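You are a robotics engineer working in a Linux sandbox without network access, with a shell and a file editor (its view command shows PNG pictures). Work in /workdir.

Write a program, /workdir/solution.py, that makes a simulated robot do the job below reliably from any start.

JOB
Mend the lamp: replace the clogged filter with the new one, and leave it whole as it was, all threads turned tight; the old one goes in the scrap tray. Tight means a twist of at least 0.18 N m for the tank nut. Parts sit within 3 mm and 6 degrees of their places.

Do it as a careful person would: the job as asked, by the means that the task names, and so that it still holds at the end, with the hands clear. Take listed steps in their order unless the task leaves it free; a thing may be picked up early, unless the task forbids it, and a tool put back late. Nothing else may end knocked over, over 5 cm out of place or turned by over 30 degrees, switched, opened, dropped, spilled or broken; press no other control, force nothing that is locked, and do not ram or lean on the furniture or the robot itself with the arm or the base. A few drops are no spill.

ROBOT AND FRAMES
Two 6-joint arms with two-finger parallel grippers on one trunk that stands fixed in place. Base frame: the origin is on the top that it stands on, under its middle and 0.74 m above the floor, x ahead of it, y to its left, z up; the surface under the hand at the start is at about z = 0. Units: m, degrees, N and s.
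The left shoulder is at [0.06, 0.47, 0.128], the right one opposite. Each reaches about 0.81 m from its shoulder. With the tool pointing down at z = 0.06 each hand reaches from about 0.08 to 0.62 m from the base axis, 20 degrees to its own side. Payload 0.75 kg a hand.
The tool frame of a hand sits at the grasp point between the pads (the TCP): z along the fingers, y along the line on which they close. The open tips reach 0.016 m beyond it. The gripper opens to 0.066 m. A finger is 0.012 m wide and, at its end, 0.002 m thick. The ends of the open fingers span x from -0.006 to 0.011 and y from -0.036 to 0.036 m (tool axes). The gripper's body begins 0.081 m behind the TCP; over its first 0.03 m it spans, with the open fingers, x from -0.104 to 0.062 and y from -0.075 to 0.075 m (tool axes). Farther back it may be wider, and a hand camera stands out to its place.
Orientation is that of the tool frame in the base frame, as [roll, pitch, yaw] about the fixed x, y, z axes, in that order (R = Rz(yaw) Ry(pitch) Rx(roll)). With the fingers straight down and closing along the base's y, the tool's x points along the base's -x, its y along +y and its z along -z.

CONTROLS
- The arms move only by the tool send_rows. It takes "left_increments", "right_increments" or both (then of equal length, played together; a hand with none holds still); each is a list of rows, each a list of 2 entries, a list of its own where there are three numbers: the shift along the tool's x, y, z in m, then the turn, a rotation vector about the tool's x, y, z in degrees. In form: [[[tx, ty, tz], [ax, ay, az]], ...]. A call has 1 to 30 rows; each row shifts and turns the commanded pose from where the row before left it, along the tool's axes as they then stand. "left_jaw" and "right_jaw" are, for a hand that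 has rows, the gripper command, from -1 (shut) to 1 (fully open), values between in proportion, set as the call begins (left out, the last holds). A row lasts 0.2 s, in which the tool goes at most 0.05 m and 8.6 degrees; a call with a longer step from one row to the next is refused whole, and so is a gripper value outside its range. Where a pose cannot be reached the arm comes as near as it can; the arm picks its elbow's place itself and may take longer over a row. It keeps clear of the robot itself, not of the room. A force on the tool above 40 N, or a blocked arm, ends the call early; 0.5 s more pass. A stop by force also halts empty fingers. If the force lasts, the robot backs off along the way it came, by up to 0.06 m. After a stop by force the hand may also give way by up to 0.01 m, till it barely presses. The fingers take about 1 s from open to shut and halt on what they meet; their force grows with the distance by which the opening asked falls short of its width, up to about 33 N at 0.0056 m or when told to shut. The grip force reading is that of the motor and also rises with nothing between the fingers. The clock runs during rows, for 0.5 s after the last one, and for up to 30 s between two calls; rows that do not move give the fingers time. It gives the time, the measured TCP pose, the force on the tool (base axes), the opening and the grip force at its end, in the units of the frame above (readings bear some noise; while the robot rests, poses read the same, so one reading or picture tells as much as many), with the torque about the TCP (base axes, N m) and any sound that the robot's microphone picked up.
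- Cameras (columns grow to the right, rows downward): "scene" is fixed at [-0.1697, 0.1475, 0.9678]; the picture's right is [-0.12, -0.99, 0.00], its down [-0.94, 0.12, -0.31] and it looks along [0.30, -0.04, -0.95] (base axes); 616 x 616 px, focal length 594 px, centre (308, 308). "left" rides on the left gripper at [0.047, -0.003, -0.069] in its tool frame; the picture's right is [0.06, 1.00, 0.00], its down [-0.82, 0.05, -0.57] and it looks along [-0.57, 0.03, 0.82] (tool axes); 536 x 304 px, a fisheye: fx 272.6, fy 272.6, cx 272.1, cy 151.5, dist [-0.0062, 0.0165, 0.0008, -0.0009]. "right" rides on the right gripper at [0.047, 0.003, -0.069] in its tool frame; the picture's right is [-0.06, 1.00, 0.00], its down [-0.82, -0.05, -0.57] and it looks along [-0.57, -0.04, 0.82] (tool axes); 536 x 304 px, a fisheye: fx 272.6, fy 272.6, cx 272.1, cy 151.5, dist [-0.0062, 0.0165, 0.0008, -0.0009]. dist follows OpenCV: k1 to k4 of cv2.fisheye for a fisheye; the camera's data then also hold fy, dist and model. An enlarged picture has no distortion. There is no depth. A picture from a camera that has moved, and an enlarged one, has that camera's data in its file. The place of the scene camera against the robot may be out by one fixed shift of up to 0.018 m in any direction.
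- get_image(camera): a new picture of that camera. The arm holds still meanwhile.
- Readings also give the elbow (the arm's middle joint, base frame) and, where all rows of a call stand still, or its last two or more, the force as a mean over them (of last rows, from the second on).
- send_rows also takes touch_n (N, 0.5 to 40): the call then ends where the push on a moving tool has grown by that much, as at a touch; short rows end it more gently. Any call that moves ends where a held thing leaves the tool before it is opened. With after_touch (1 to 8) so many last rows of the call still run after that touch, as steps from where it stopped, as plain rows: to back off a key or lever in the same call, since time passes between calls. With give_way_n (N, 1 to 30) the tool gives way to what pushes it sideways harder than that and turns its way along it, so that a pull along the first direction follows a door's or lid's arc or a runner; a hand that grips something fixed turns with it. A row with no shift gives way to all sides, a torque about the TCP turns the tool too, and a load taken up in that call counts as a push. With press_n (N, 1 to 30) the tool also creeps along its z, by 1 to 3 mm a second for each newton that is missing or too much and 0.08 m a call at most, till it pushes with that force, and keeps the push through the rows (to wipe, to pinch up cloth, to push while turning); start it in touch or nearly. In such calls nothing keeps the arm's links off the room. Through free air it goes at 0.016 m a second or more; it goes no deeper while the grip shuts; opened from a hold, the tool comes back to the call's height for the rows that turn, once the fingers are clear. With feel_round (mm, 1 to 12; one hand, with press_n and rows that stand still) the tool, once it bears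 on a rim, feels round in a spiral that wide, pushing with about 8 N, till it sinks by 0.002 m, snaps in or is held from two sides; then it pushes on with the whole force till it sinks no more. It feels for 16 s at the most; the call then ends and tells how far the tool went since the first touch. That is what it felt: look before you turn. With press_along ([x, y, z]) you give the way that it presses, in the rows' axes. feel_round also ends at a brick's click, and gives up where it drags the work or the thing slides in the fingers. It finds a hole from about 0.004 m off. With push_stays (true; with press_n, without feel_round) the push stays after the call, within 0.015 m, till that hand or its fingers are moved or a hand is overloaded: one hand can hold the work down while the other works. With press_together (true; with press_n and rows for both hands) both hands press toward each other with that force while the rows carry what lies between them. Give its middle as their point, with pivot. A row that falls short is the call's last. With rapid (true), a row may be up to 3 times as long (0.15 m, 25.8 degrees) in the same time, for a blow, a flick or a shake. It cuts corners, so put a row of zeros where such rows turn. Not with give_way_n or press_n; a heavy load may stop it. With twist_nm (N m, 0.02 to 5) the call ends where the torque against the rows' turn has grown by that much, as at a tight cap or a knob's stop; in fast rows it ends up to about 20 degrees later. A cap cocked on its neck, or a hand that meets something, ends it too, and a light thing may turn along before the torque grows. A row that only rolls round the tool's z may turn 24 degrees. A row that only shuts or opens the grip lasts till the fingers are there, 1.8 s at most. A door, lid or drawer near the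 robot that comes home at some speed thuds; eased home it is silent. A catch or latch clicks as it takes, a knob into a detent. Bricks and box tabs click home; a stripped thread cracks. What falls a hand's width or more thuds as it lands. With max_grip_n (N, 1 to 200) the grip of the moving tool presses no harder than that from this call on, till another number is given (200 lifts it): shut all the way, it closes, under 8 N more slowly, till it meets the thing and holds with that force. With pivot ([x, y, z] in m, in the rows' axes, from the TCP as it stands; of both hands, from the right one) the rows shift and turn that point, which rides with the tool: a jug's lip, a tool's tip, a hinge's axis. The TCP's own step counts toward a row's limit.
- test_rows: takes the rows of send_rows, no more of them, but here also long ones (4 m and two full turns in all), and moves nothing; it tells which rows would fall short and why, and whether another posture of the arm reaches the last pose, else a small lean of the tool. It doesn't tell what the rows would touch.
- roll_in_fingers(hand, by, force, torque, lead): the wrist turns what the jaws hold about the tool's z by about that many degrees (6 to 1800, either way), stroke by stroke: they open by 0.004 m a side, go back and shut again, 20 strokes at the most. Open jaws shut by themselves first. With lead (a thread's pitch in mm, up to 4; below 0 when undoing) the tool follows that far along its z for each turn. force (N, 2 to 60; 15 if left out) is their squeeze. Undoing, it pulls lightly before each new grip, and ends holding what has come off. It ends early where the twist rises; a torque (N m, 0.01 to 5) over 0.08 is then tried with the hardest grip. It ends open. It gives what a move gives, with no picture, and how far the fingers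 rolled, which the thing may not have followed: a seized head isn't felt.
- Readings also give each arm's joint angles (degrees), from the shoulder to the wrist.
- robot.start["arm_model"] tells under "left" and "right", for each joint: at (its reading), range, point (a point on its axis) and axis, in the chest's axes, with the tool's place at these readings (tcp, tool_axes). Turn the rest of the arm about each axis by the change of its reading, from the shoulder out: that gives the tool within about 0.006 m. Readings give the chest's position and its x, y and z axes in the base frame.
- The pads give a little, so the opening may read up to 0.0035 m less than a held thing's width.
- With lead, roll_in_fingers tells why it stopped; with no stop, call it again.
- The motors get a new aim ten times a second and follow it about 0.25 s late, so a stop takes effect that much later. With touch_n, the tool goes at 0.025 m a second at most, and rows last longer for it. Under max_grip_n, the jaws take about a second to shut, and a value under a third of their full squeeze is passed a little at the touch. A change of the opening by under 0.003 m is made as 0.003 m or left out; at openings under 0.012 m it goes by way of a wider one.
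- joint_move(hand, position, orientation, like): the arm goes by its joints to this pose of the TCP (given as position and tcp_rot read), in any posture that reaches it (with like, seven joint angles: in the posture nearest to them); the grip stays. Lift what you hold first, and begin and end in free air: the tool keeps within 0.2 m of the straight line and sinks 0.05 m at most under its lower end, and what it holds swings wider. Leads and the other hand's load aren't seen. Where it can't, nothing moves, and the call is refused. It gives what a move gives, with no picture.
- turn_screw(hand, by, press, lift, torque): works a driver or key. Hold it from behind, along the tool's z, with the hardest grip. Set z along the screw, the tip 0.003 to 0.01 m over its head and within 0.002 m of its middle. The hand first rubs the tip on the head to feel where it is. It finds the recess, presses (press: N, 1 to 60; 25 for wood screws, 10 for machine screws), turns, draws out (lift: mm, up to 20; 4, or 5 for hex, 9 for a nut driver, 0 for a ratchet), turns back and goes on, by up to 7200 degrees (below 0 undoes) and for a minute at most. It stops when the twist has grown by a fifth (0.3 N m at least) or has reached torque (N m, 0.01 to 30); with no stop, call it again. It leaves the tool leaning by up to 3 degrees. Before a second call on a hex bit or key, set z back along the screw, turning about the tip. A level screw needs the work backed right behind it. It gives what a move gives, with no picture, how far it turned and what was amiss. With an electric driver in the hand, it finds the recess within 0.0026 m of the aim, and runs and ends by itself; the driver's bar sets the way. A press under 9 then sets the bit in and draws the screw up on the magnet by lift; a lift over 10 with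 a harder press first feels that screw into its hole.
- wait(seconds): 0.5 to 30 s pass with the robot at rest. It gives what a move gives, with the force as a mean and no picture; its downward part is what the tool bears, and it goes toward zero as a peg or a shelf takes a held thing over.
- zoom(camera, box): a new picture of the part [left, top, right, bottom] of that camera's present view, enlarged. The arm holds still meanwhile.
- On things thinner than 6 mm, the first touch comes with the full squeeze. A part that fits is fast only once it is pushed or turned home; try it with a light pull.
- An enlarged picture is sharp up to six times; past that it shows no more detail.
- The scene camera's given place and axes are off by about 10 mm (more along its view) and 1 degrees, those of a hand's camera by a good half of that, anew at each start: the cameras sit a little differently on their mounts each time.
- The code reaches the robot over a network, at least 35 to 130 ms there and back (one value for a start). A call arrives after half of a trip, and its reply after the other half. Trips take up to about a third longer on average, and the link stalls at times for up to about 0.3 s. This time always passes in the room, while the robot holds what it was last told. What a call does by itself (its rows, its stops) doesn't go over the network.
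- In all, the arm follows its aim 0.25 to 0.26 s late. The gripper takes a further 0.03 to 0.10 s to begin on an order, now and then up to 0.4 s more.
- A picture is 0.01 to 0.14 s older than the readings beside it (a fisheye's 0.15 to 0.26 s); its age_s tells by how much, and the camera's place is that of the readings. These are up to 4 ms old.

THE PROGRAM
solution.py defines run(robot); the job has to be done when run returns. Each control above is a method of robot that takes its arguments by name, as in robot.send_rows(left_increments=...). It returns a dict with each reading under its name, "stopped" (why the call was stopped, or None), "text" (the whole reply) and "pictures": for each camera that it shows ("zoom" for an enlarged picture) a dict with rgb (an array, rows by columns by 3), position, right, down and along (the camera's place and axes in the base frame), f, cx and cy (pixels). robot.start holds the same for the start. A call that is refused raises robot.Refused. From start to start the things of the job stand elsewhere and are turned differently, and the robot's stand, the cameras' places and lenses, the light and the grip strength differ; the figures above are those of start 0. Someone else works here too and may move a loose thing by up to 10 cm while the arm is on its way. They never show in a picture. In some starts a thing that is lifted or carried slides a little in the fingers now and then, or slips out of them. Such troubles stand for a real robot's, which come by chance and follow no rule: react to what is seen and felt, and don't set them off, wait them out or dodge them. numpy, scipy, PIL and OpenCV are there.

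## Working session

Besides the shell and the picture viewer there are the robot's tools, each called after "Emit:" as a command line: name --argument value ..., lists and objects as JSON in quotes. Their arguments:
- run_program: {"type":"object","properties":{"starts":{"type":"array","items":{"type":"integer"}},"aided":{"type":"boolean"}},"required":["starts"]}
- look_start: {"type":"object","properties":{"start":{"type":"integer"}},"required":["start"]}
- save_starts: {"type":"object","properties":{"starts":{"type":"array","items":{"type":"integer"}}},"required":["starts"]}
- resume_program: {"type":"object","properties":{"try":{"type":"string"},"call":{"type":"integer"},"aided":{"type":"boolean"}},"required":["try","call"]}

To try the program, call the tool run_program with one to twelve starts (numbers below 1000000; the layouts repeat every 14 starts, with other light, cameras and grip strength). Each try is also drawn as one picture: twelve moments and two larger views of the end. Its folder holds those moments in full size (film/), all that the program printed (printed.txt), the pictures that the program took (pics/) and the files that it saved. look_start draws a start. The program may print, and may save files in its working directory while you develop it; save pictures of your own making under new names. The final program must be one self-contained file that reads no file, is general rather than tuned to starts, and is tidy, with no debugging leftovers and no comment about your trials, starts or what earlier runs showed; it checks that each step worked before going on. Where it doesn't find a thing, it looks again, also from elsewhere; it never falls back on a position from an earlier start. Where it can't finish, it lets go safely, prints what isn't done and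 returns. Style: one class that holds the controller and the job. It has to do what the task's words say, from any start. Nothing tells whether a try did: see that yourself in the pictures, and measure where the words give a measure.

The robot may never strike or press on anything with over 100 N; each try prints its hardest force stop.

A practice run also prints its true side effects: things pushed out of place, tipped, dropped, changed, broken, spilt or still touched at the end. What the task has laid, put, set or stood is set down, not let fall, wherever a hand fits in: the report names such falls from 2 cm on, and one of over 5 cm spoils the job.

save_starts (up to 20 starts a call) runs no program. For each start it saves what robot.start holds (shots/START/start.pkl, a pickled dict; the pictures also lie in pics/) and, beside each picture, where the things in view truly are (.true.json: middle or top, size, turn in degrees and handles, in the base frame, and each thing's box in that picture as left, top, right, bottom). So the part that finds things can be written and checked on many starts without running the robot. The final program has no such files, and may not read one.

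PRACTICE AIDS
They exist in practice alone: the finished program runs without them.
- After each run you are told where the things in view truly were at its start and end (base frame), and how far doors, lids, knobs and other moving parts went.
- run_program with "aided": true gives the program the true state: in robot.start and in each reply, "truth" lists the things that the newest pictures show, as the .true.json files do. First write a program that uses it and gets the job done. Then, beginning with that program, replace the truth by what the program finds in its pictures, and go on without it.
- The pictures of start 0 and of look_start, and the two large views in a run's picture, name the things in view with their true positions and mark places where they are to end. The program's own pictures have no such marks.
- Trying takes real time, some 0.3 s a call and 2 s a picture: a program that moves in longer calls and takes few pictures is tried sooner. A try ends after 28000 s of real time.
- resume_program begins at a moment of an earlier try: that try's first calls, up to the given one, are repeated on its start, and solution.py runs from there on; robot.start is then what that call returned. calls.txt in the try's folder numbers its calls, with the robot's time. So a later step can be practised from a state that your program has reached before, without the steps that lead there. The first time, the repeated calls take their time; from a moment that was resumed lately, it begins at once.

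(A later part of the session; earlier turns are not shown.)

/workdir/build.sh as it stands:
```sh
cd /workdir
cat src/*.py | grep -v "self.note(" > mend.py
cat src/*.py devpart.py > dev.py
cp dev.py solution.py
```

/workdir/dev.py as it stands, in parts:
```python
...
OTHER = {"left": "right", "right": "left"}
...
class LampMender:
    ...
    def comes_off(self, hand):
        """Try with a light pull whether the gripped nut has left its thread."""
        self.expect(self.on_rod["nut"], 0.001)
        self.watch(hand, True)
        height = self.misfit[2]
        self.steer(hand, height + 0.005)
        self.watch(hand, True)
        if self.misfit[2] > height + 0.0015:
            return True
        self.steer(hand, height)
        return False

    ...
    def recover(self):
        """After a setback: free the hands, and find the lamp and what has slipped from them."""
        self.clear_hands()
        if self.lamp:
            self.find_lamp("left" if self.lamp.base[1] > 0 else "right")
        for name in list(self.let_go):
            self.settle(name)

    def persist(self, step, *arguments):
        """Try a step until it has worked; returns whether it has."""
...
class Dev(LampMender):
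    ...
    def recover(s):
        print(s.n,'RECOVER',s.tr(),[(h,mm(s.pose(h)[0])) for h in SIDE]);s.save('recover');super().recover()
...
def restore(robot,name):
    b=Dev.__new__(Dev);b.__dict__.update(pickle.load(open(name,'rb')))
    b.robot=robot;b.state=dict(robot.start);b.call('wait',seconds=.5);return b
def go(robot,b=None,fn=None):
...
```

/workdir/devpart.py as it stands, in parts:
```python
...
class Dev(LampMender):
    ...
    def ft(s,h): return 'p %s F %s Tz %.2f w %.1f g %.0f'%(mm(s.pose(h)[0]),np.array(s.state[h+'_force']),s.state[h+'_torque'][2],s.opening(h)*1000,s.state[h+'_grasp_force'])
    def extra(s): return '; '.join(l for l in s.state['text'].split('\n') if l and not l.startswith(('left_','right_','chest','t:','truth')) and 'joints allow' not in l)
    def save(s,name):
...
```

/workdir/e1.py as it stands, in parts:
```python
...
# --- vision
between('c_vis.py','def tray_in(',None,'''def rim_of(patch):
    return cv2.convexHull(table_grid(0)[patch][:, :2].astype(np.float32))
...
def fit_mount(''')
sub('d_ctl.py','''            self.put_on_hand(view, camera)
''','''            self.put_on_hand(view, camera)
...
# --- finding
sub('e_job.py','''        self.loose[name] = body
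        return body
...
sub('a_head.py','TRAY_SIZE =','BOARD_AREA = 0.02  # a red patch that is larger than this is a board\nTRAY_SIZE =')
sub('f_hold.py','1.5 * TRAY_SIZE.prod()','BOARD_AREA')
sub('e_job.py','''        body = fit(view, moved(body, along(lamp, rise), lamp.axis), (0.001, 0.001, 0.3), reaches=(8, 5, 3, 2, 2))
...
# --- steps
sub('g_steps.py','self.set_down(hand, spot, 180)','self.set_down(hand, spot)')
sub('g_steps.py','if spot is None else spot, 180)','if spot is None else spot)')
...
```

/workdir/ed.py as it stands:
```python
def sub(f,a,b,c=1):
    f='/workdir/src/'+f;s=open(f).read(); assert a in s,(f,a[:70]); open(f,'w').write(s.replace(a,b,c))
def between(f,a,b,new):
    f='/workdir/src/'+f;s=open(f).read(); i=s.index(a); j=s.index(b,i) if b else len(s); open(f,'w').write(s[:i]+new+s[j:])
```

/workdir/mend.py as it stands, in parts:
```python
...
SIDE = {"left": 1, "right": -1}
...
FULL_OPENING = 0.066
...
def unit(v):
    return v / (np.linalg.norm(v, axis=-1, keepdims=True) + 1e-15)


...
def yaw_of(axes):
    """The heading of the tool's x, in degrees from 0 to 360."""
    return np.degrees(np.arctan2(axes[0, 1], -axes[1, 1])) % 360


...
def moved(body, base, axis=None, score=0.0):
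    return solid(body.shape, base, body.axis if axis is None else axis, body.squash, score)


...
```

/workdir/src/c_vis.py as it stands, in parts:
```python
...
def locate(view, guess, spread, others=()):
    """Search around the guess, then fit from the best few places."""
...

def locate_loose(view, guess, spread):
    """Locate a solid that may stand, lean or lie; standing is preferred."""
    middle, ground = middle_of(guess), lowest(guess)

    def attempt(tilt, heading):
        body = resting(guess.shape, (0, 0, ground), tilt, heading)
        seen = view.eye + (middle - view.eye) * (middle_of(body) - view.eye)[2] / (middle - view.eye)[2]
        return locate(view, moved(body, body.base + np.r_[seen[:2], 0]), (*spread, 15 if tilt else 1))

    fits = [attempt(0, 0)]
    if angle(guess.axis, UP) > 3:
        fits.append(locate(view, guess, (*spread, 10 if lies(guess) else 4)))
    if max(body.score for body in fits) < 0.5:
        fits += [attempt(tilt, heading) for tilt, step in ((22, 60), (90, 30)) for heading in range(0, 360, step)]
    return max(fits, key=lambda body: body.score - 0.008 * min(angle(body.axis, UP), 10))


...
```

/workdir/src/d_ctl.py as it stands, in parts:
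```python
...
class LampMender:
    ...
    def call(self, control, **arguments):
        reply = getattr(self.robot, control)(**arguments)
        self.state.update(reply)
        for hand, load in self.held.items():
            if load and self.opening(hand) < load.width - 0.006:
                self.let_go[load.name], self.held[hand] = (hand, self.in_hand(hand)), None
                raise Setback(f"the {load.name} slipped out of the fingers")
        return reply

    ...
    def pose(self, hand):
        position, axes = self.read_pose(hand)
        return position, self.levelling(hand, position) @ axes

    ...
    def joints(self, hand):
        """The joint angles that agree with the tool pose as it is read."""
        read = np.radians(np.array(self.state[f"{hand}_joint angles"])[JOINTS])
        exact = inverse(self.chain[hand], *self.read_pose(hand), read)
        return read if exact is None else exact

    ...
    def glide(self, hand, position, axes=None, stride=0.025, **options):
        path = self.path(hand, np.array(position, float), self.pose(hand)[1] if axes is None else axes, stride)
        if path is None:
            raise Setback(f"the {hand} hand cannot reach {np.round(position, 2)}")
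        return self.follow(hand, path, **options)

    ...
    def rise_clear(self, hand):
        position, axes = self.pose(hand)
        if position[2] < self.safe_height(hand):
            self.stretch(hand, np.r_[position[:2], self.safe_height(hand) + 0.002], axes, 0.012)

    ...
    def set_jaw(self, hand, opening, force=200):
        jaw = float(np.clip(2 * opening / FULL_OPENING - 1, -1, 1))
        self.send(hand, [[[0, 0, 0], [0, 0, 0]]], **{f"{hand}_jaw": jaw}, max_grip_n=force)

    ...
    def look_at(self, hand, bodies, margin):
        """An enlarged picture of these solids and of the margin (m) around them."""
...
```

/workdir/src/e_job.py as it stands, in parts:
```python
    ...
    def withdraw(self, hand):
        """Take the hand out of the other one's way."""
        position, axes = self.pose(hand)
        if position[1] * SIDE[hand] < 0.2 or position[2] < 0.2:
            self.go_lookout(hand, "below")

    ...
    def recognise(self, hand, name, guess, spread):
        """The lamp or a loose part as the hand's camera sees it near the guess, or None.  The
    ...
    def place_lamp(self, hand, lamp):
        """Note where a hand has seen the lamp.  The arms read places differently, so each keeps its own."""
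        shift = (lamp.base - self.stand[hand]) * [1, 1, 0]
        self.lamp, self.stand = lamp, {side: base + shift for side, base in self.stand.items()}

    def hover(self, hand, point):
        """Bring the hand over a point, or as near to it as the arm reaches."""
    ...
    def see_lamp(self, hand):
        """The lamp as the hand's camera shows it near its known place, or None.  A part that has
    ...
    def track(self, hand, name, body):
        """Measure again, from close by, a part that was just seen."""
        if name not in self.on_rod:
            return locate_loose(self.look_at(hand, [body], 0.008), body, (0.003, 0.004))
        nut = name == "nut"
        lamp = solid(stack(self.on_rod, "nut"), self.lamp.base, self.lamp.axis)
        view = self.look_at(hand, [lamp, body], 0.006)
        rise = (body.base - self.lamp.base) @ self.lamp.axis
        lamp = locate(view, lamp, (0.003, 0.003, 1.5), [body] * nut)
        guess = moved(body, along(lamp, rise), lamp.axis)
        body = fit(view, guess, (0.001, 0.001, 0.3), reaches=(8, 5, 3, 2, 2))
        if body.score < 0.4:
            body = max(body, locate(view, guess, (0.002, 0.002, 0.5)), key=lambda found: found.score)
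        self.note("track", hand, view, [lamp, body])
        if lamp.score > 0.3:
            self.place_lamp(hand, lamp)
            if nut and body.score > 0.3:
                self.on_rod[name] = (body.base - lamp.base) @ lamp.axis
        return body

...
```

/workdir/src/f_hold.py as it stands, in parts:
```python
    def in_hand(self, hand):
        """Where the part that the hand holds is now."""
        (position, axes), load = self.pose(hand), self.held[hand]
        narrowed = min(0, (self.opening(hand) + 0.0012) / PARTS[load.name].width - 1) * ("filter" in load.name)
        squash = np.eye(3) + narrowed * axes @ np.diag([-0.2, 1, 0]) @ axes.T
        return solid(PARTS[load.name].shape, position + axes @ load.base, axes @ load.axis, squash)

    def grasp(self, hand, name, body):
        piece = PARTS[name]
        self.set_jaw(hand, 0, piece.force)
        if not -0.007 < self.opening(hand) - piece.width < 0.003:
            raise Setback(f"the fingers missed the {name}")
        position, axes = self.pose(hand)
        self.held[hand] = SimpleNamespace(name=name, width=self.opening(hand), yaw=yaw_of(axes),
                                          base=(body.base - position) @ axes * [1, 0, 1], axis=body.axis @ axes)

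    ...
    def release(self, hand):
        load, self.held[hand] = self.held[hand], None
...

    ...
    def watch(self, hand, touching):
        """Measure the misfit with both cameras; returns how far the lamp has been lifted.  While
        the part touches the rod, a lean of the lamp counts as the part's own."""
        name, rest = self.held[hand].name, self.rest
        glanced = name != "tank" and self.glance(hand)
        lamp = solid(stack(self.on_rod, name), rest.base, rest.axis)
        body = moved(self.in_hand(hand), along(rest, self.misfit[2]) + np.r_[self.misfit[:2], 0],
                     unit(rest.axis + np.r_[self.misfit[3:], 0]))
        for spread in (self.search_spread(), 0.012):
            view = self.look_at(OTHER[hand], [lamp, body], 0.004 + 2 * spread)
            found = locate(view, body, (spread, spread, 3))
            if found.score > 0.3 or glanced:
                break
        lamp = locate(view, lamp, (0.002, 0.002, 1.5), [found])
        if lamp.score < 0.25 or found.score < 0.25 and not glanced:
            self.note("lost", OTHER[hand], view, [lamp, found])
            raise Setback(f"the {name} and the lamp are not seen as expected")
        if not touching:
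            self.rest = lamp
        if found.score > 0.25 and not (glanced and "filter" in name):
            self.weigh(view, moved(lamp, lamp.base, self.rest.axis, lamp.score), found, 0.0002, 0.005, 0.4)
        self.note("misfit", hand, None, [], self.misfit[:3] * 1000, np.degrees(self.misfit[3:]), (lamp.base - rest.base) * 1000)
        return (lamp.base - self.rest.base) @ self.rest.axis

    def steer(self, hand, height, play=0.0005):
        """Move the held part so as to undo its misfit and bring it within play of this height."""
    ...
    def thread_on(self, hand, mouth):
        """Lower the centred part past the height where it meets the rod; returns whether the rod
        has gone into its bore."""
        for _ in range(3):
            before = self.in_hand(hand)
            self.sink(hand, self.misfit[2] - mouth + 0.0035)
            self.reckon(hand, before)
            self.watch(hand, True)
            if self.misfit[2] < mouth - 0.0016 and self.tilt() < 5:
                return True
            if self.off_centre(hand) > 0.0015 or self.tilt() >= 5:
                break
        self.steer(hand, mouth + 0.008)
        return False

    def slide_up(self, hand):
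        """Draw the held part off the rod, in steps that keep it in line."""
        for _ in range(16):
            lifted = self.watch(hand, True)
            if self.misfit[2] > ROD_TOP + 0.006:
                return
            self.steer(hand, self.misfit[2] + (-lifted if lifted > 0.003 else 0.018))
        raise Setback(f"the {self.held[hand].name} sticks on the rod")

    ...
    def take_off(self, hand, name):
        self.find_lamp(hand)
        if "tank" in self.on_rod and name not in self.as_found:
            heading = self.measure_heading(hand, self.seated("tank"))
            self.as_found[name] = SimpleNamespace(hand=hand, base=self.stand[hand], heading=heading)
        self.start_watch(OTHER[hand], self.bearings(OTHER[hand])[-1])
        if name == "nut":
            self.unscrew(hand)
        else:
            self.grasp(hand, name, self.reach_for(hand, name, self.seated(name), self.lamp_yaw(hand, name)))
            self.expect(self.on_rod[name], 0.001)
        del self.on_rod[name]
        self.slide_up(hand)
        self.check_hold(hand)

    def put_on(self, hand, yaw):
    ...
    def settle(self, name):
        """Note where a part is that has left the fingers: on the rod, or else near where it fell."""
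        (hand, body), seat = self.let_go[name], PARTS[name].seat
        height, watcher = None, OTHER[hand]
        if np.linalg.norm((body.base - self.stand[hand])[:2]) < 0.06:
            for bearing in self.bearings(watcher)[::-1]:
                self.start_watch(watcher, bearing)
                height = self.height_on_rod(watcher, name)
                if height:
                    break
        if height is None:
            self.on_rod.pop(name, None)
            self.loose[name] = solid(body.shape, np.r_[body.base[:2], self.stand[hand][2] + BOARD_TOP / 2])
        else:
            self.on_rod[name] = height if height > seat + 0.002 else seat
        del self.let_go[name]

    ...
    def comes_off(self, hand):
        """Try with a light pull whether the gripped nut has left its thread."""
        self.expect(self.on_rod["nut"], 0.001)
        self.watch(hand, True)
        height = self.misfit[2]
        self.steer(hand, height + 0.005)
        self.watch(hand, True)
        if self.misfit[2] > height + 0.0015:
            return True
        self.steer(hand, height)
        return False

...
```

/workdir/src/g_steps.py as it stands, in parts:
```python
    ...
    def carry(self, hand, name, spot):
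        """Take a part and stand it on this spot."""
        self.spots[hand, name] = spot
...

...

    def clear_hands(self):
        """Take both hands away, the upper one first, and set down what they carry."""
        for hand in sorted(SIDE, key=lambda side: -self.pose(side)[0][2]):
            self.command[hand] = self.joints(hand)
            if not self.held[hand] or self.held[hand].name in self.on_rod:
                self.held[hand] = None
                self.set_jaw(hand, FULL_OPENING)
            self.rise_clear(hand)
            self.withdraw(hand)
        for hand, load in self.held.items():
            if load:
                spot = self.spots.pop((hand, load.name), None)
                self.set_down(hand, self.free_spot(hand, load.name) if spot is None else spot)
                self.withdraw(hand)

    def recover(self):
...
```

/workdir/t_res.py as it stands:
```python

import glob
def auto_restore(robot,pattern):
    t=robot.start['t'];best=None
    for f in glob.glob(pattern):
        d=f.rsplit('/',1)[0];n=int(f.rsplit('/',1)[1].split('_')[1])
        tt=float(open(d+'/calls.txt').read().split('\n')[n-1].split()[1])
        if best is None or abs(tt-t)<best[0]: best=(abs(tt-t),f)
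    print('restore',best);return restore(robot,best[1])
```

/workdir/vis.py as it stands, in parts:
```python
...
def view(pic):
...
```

```bash
cd /workdir && python3 - <<'E'
from ed import *
sub('c_vis.py','''def locate_loose(''','''def relocate(view, guess, spread, others=()):
    """Locate a solid, and search farther afield where it is not clearly found."""
    body = locate(view, guess, spread, others)
    wider = locate(view, guess, 3 * np.array(spread), others) if body.score < 0.45 else body
    return wider if wider.score > body.score + 0.04 else body


def locate_loose(''')
sub('e_job.py','''            return locate_loose(self.look_at(hand, [body], 0.008), body, (0.003, 0.004))
''','''            found = locate_loose(self.look_at(hand, [body], 0.008), body, (0.003, 0.004))
            return found if found.score > 0.45 else self.recognise(hand, name, body, (0.009, 0.008)) or found
''')
sub('e_job.py','''        self.lamp, self.stand = lamp, {side: base + shift for side, base in self.stand.items()}
''','''        self.lamp, self.stand = lamp, {side: base + shift for side, base in self.stand.items()}
        self.rest = self.rest and moved(self.rest, self.rest.base + shift)
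''')
sub('e_job.py','''        lamp = locate(view, lamp, (0.003, 0.003, 1.5), [body] * nut)''','''        lamp = relocate(view, lamp, (0.003, 0.003, 1.5), [body] * nut)''')
sub('f_hold.py','''        lamp = locate(view, lamp, (0.002, 0.002, 1.5), [found])''','''        lamp = relocate(view, lamp, (0.002, 0.002, 1.5), [found])''')
sub('f_hold.py','''        if not touching:
            self.rest = lamp
        if found.score > 0.25 and not (glanced and "filter" in name):
''','''        lifted = (lamp.base - rest.base) @ rest.axis
        self.rest = moved(rest, lamp.base - lifted * rest.axis) if touching else lamp
        stray = np.cross(found.base - lamp.base - (body.base - rest.base), unit(found.base - view.eye))
        if found.score > 0.25 and not (glanced and ("filter" in name or np.linalg.norm(stray) > 0.003)):
''')
sub('f_hold.py','''        return (lamp.base - self.rest.base) @ self.rest.axis
''','''        return lifted
''')
sub('f_hold.py','''        self.watch(hand, True)
        if self.misfit[2] > height + 0.0015:
            return True
''','''        lifted = self.watch(hand, True)
        if self.misfit[2] > height + 0.0015 and lifted < 0.002:
            return True
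''')
sub('f_hold.py','''        self.steer(hand, height)
        return False''','''        self.steer(hand, height - lifted)
        return False''')
sub('f_hold.py','''        del self.on_rod[name]
        self.slide_up(hand)
''','''        self.slide_up(hand)
        del self.on_rod[name]
''')
sub('f_hold.py','''yaw=yaw_of(axes),
''','''yaw=yaw_of(axes), taken_at=position[2],
''')
sub('d_ctl.py','''                self.let_go[load.name], self.held[hand] = (hand, self.in_hand(hand)), None
''','''                self.let_go[load.name], self.held[hand] = (hand, self.in_hand(hand)), None
                self.on_rod.pop(load.name, None)
''')
sub('f_hold.py','''            self.on_rod.pop(name, None)
''','')
between('g_steps.py','''    def clear_hands''','''        for hand, load in self.held.items()''','''    def clear_hands(self):
        """Take both hands away, the upper one first, and set down what they carry.  A part that
        has not come off the rod is lowered again and left there."""
        for hand in sorted(SIDE, key=lambda side: -self.pose(side)[0][2]):
            load, position = self.held[hand], self.pose(hand)[0]
            self.command[hand] = self.joints(hand)
            if load and load.name in self.on_rod:
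                if position[2] > load.taken_at + 0.002:
                    self.glide(hand, np.r_[position[:2], load.taken_at], None, 0.003, touch_n=8)
                self.release(hand)
            if not self.held[hand]:
                self.set_jaw(hand, FULL_OPENING)
            self.rise_clear(hand)
            self.withdraw(hand)
''')
E
sed -i "s/l.startswith(('left_','right_','chest','t:','truth'))/l.startswith(('left_','right_','chest','t:','truth','stops so far'))/" devpart.py
sh build.sh; python3 lint.py; grep -n "on_rod" src/*.py | cut -c1-170
```

```text
undefined set()
undefined attrs set()
unused set()
long []
src/d_ctl.py:23:        self.on_rod = {name: PARTS[name].seat for name in ("old filter", "cup", "tank", "nut")}
src/d_ctl.py:42:                self.on_rod.pop(load.name, None)
src/d_ctl.py:143:                       (self.stand[hand], 0.05 if "tank" in self.on_rod else 0.02, ROD_TOP)]
src/e_job.py:39:        shape = PARTS[name].shape if name in PARTS else stack(self.on_rod)
src/e_job.py:104:        for heights in [self.on_rod] + [{**self.on_rod, name: PARTS[name].seat} for name in self.let_go]:
src/e_job.py:174:        return solid(PARTS[name].shape, along(self.lamp, self.on_rod.get(name, PARTS[name].seat)), self.lamp.axis)
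src/e_job.py:178:        if name not in self.on_rod:
src/e_job.py:182:        lamp = solid(stack(self.on_rod, "nut"), self.lamp.base, self.lamp.axis)
src/e_job.py:194:                self.on_rod[name] = (body.base - lamp.base) @ lamp.axis
src/e_job.py:211:        tolerance = 0.003 if above else 0.0008 if name in self.on_rod else 0.0012
src/f_hold.py:247:        lamp = solid(stack(self.on_rod, self.held[hand].name), before.base - self.misfit[:3])
src/f_hold.py:263:        lamp = solid(stack(self.on_rod, name), rest.base, rest.axis)
src/f_hold.py:363:        if "tank" in self.on_rod and name not in self.as_found:
src/f_hold.py:371:            self.expect(self.on_rod[name], 0.001)
src/f_hold.py:373:        del self.on_rod[name]
src/f_hold.py:410:    def height_on_rod(self, watcher, name):
src/f_hold.py:413:        lamp = solid(stack(self.on_rod, name), rest.base, rest.axis)
src/f_hold.py:432:                height = self.height_on_rod(watcher, name)
src/f_hold.py:438:            self.on_rod[name] = height if height > seat + 0.002 else seat
src/f_hold.py:450:        self.note("stroke", hand, None, [], self.on_rod["nut"] * 1000, self.twist(hand))
src/f_hold.py:461:        return self.on_rod["nut"] - PARTS["nut"].seat
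src/f_hold.py:465:        self.expect(self.on_rod["nut"], 0.001)
src/g_steps.py:15:        leftward = "filter" in name if name in self.on_rod else middle_of(self.loose[name])[1] > 0
src/g_steps.py:43:        if name in self.on_rod:
src/g_steps.py:88:        if self.on_rod.get(name) != PARTS[name].seat:
src/g_steps.py:139:        if name in self.on_rod:
src/g_steps.py:145:            nut, self.on_rod[name] = self.in_hand(hand), self.misfit[2]
src/g_steps.py:146:            self.place_lamp(hand, solid(stack(self.on_rod), along(nut, -self.misfit[2])))
src/g_steps.py:163:            if load and load.name in self.on_rod:
```

```bash
cd /workdir && python3 - <<'E'
from ed import *
sub('e_job.py','''        self.rest = self.rest and moved(self.rest, self.rest.base + shift)
''','')
sub('f_hold.py','''        """Try with a light pull whether the gripped nut has left its thread."""
''','''        """Try with a light pull whether the gripped nut has left its thread.  The strokes may have
        shifted the lamp, so the watching hand first finds it anew."""
        self.rest = moved(self.rest, (self.see_lamp(OTHER[hand]) or self.rest).base)
''')
E
sh build.sh; python3 lint.py; ls runs/049_start164/*.pkl; cat > t_main.py <<'E'
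def run(robot):
    b=restore(robot,'/workdir/runs/049_start164/snap_413_recover.pkl')
    def f():
        b.recover();print('Setback? put',b.persist(b.put_aside,'nut'))
    go(robot,b,f)
E
cat dev.py t_res.py t_main.py > solution.py
```

```text
undefined set()
undefined attrs set()
unused set()
long []
runs/049_start164/snap_348_recover.pkl
runs/049_start164/snap_413_recover.pkl
runs/049_start164/snap_41_the_lamp.pkl
runs/049_start164/snap_437_recover.pkl
runs/049_start164/snap_461_recover.pkl
runs/049_start164/snap_529_recover.pkl
runs/049_start164/snap_57_w_filter.pkl
```

Emit:
resume_program --try "049_start164" --call 413

```text
start 164: the program ran to its end; ended at 689 s after 55 calls; force stops 0; side effects: none; picture: runs/050_start164/film.png
truly, at the start (base frame, m): carbide pot middle [0.175, 0.055, 0.064], turned -62.0 degrees; filter middle [0.004, 0.246, 0.021], turned 142.0 degrees; water tank middle [0.17, 0.053, 0.079], turned -62.0 degrees; tank nut middle [0.175, 0.055, 0.125], turned -62.0 degrees; scrap tray top [0.298, 0.208, 0.004], turned -99.0 degrees; scrap tray middle [0.298, 0.208, 0.011], turned -99.0 degrees; carbide lamp parts board middle [0.072, 0.247, 0.005], turned -89.0 degrees; carbide lamp leaflet middle [0.389, -0.145, 0.133], turned -81.0 degrees
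truly, at the end (base frame, m): carbide pot middle [0.173, 0.051, 0.064], turned -59.0 degrees; filter middle [0.004, 0.246, 0.021], turned 142.0 degrees; water tank middle [0.169, 0.048, 0.079], turned -59.0 degrees; tank nut middle [-0.031, -0.243, 0.017], turned -167.0 degrees; scrap tray top [0.298, 0.208, 0.004], turned -99.0 degrees; carbide lamp parts board middle [0.073, -0.208, 0.005], turned -110.0 degrees; carbide lamp parts board middle [0.072, 0.247, 0.005], turned -89.0 degrees; scrap tray middle [0.298, 0.208, 0.011], turned -99.0 degrees; carbide lamp leaflet middle [0.389, -0.145, 0.133], turned -81.0 degrees
Setback? put True
```

```bash
cd /workdir && cut -c1-170 runs/050_start164/log.txt | head -40
```

```text
414 RECOVER  [('left', array([ 50.2, 219.3, 238. ])), ('right', array([ 81. , -89.5,  40.2]))]
421 n119 recognise l | 0.38 [180.2  49.7  -4.9] t[-0.1 -0.1] lamp 0.97
425 n120 recognise r | 0.62 [ 85.8 -79.1  10.9] t[19.  54.1] nut 0.84
432 n121 recognise r | 0.60 [ 85.4 -78.9  10.9] t[19.  54.1] nut 0.84
439 n122 recognise r | 0.76 [ 78.5 -73.1   9.9] t[-17.3 -54.6] nut 0.96
439 n123 track r | 0.76 [ 78.5 -73.1   9.9] t[-17.3 -54.6]
   miss [-8.9 -7.8 -4.3] 1.84
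442 n124 track r | 0.76 [ 78.3 -74.1   8.7] t[-17.3 -54.5]
   miss [-0.6 -1.5 -1.2] 0.47
445 n125 track r | 0.69 [ 80.  -75.6   7.8] t[-17.5 -54.4]
   miss [2.4 1.6 0.9] 0.71
448 n126 track r | 0.69 [ 80.3 -75.6   7.9] t[-17.6 -54.4]
   miss [ 0.2 -2.6 -2.6] 1.13
451 n127 track r | 0.68 [ 80.1 -75.3   8.1] t[-17.6 -54.4]
   miss [-1.4  1.2  0.3] 0.8
454 n128 track r | 0.67 [ 80.2 -75.4   7.9] t[-17.6 -54.4]
   miss [ 0.4 -0.4 -0.3] 0.45
458 n129 hold r | 0.73 [ 78.4 -76.7  30.2] t[-17.9 -54.3] [ 0.1 -0.5  0. ]
463 n130 hold r | 0.84 [ -35.3 -240.8   30.6] t[-9.6  0.1] [-4.1  0.6 -3.5]
464 touch r p [ -22.8 -239.9   19. ] F [-0.6  2.  -1.8] Tz -0.19 w 26.3 g 33 -7.55 stopped in row 11 
468 n131 recognise r | 0.82 [ -31.7 -240.     3.1] t[-1.1  0.2] nut 0.34
Setback? put True
```

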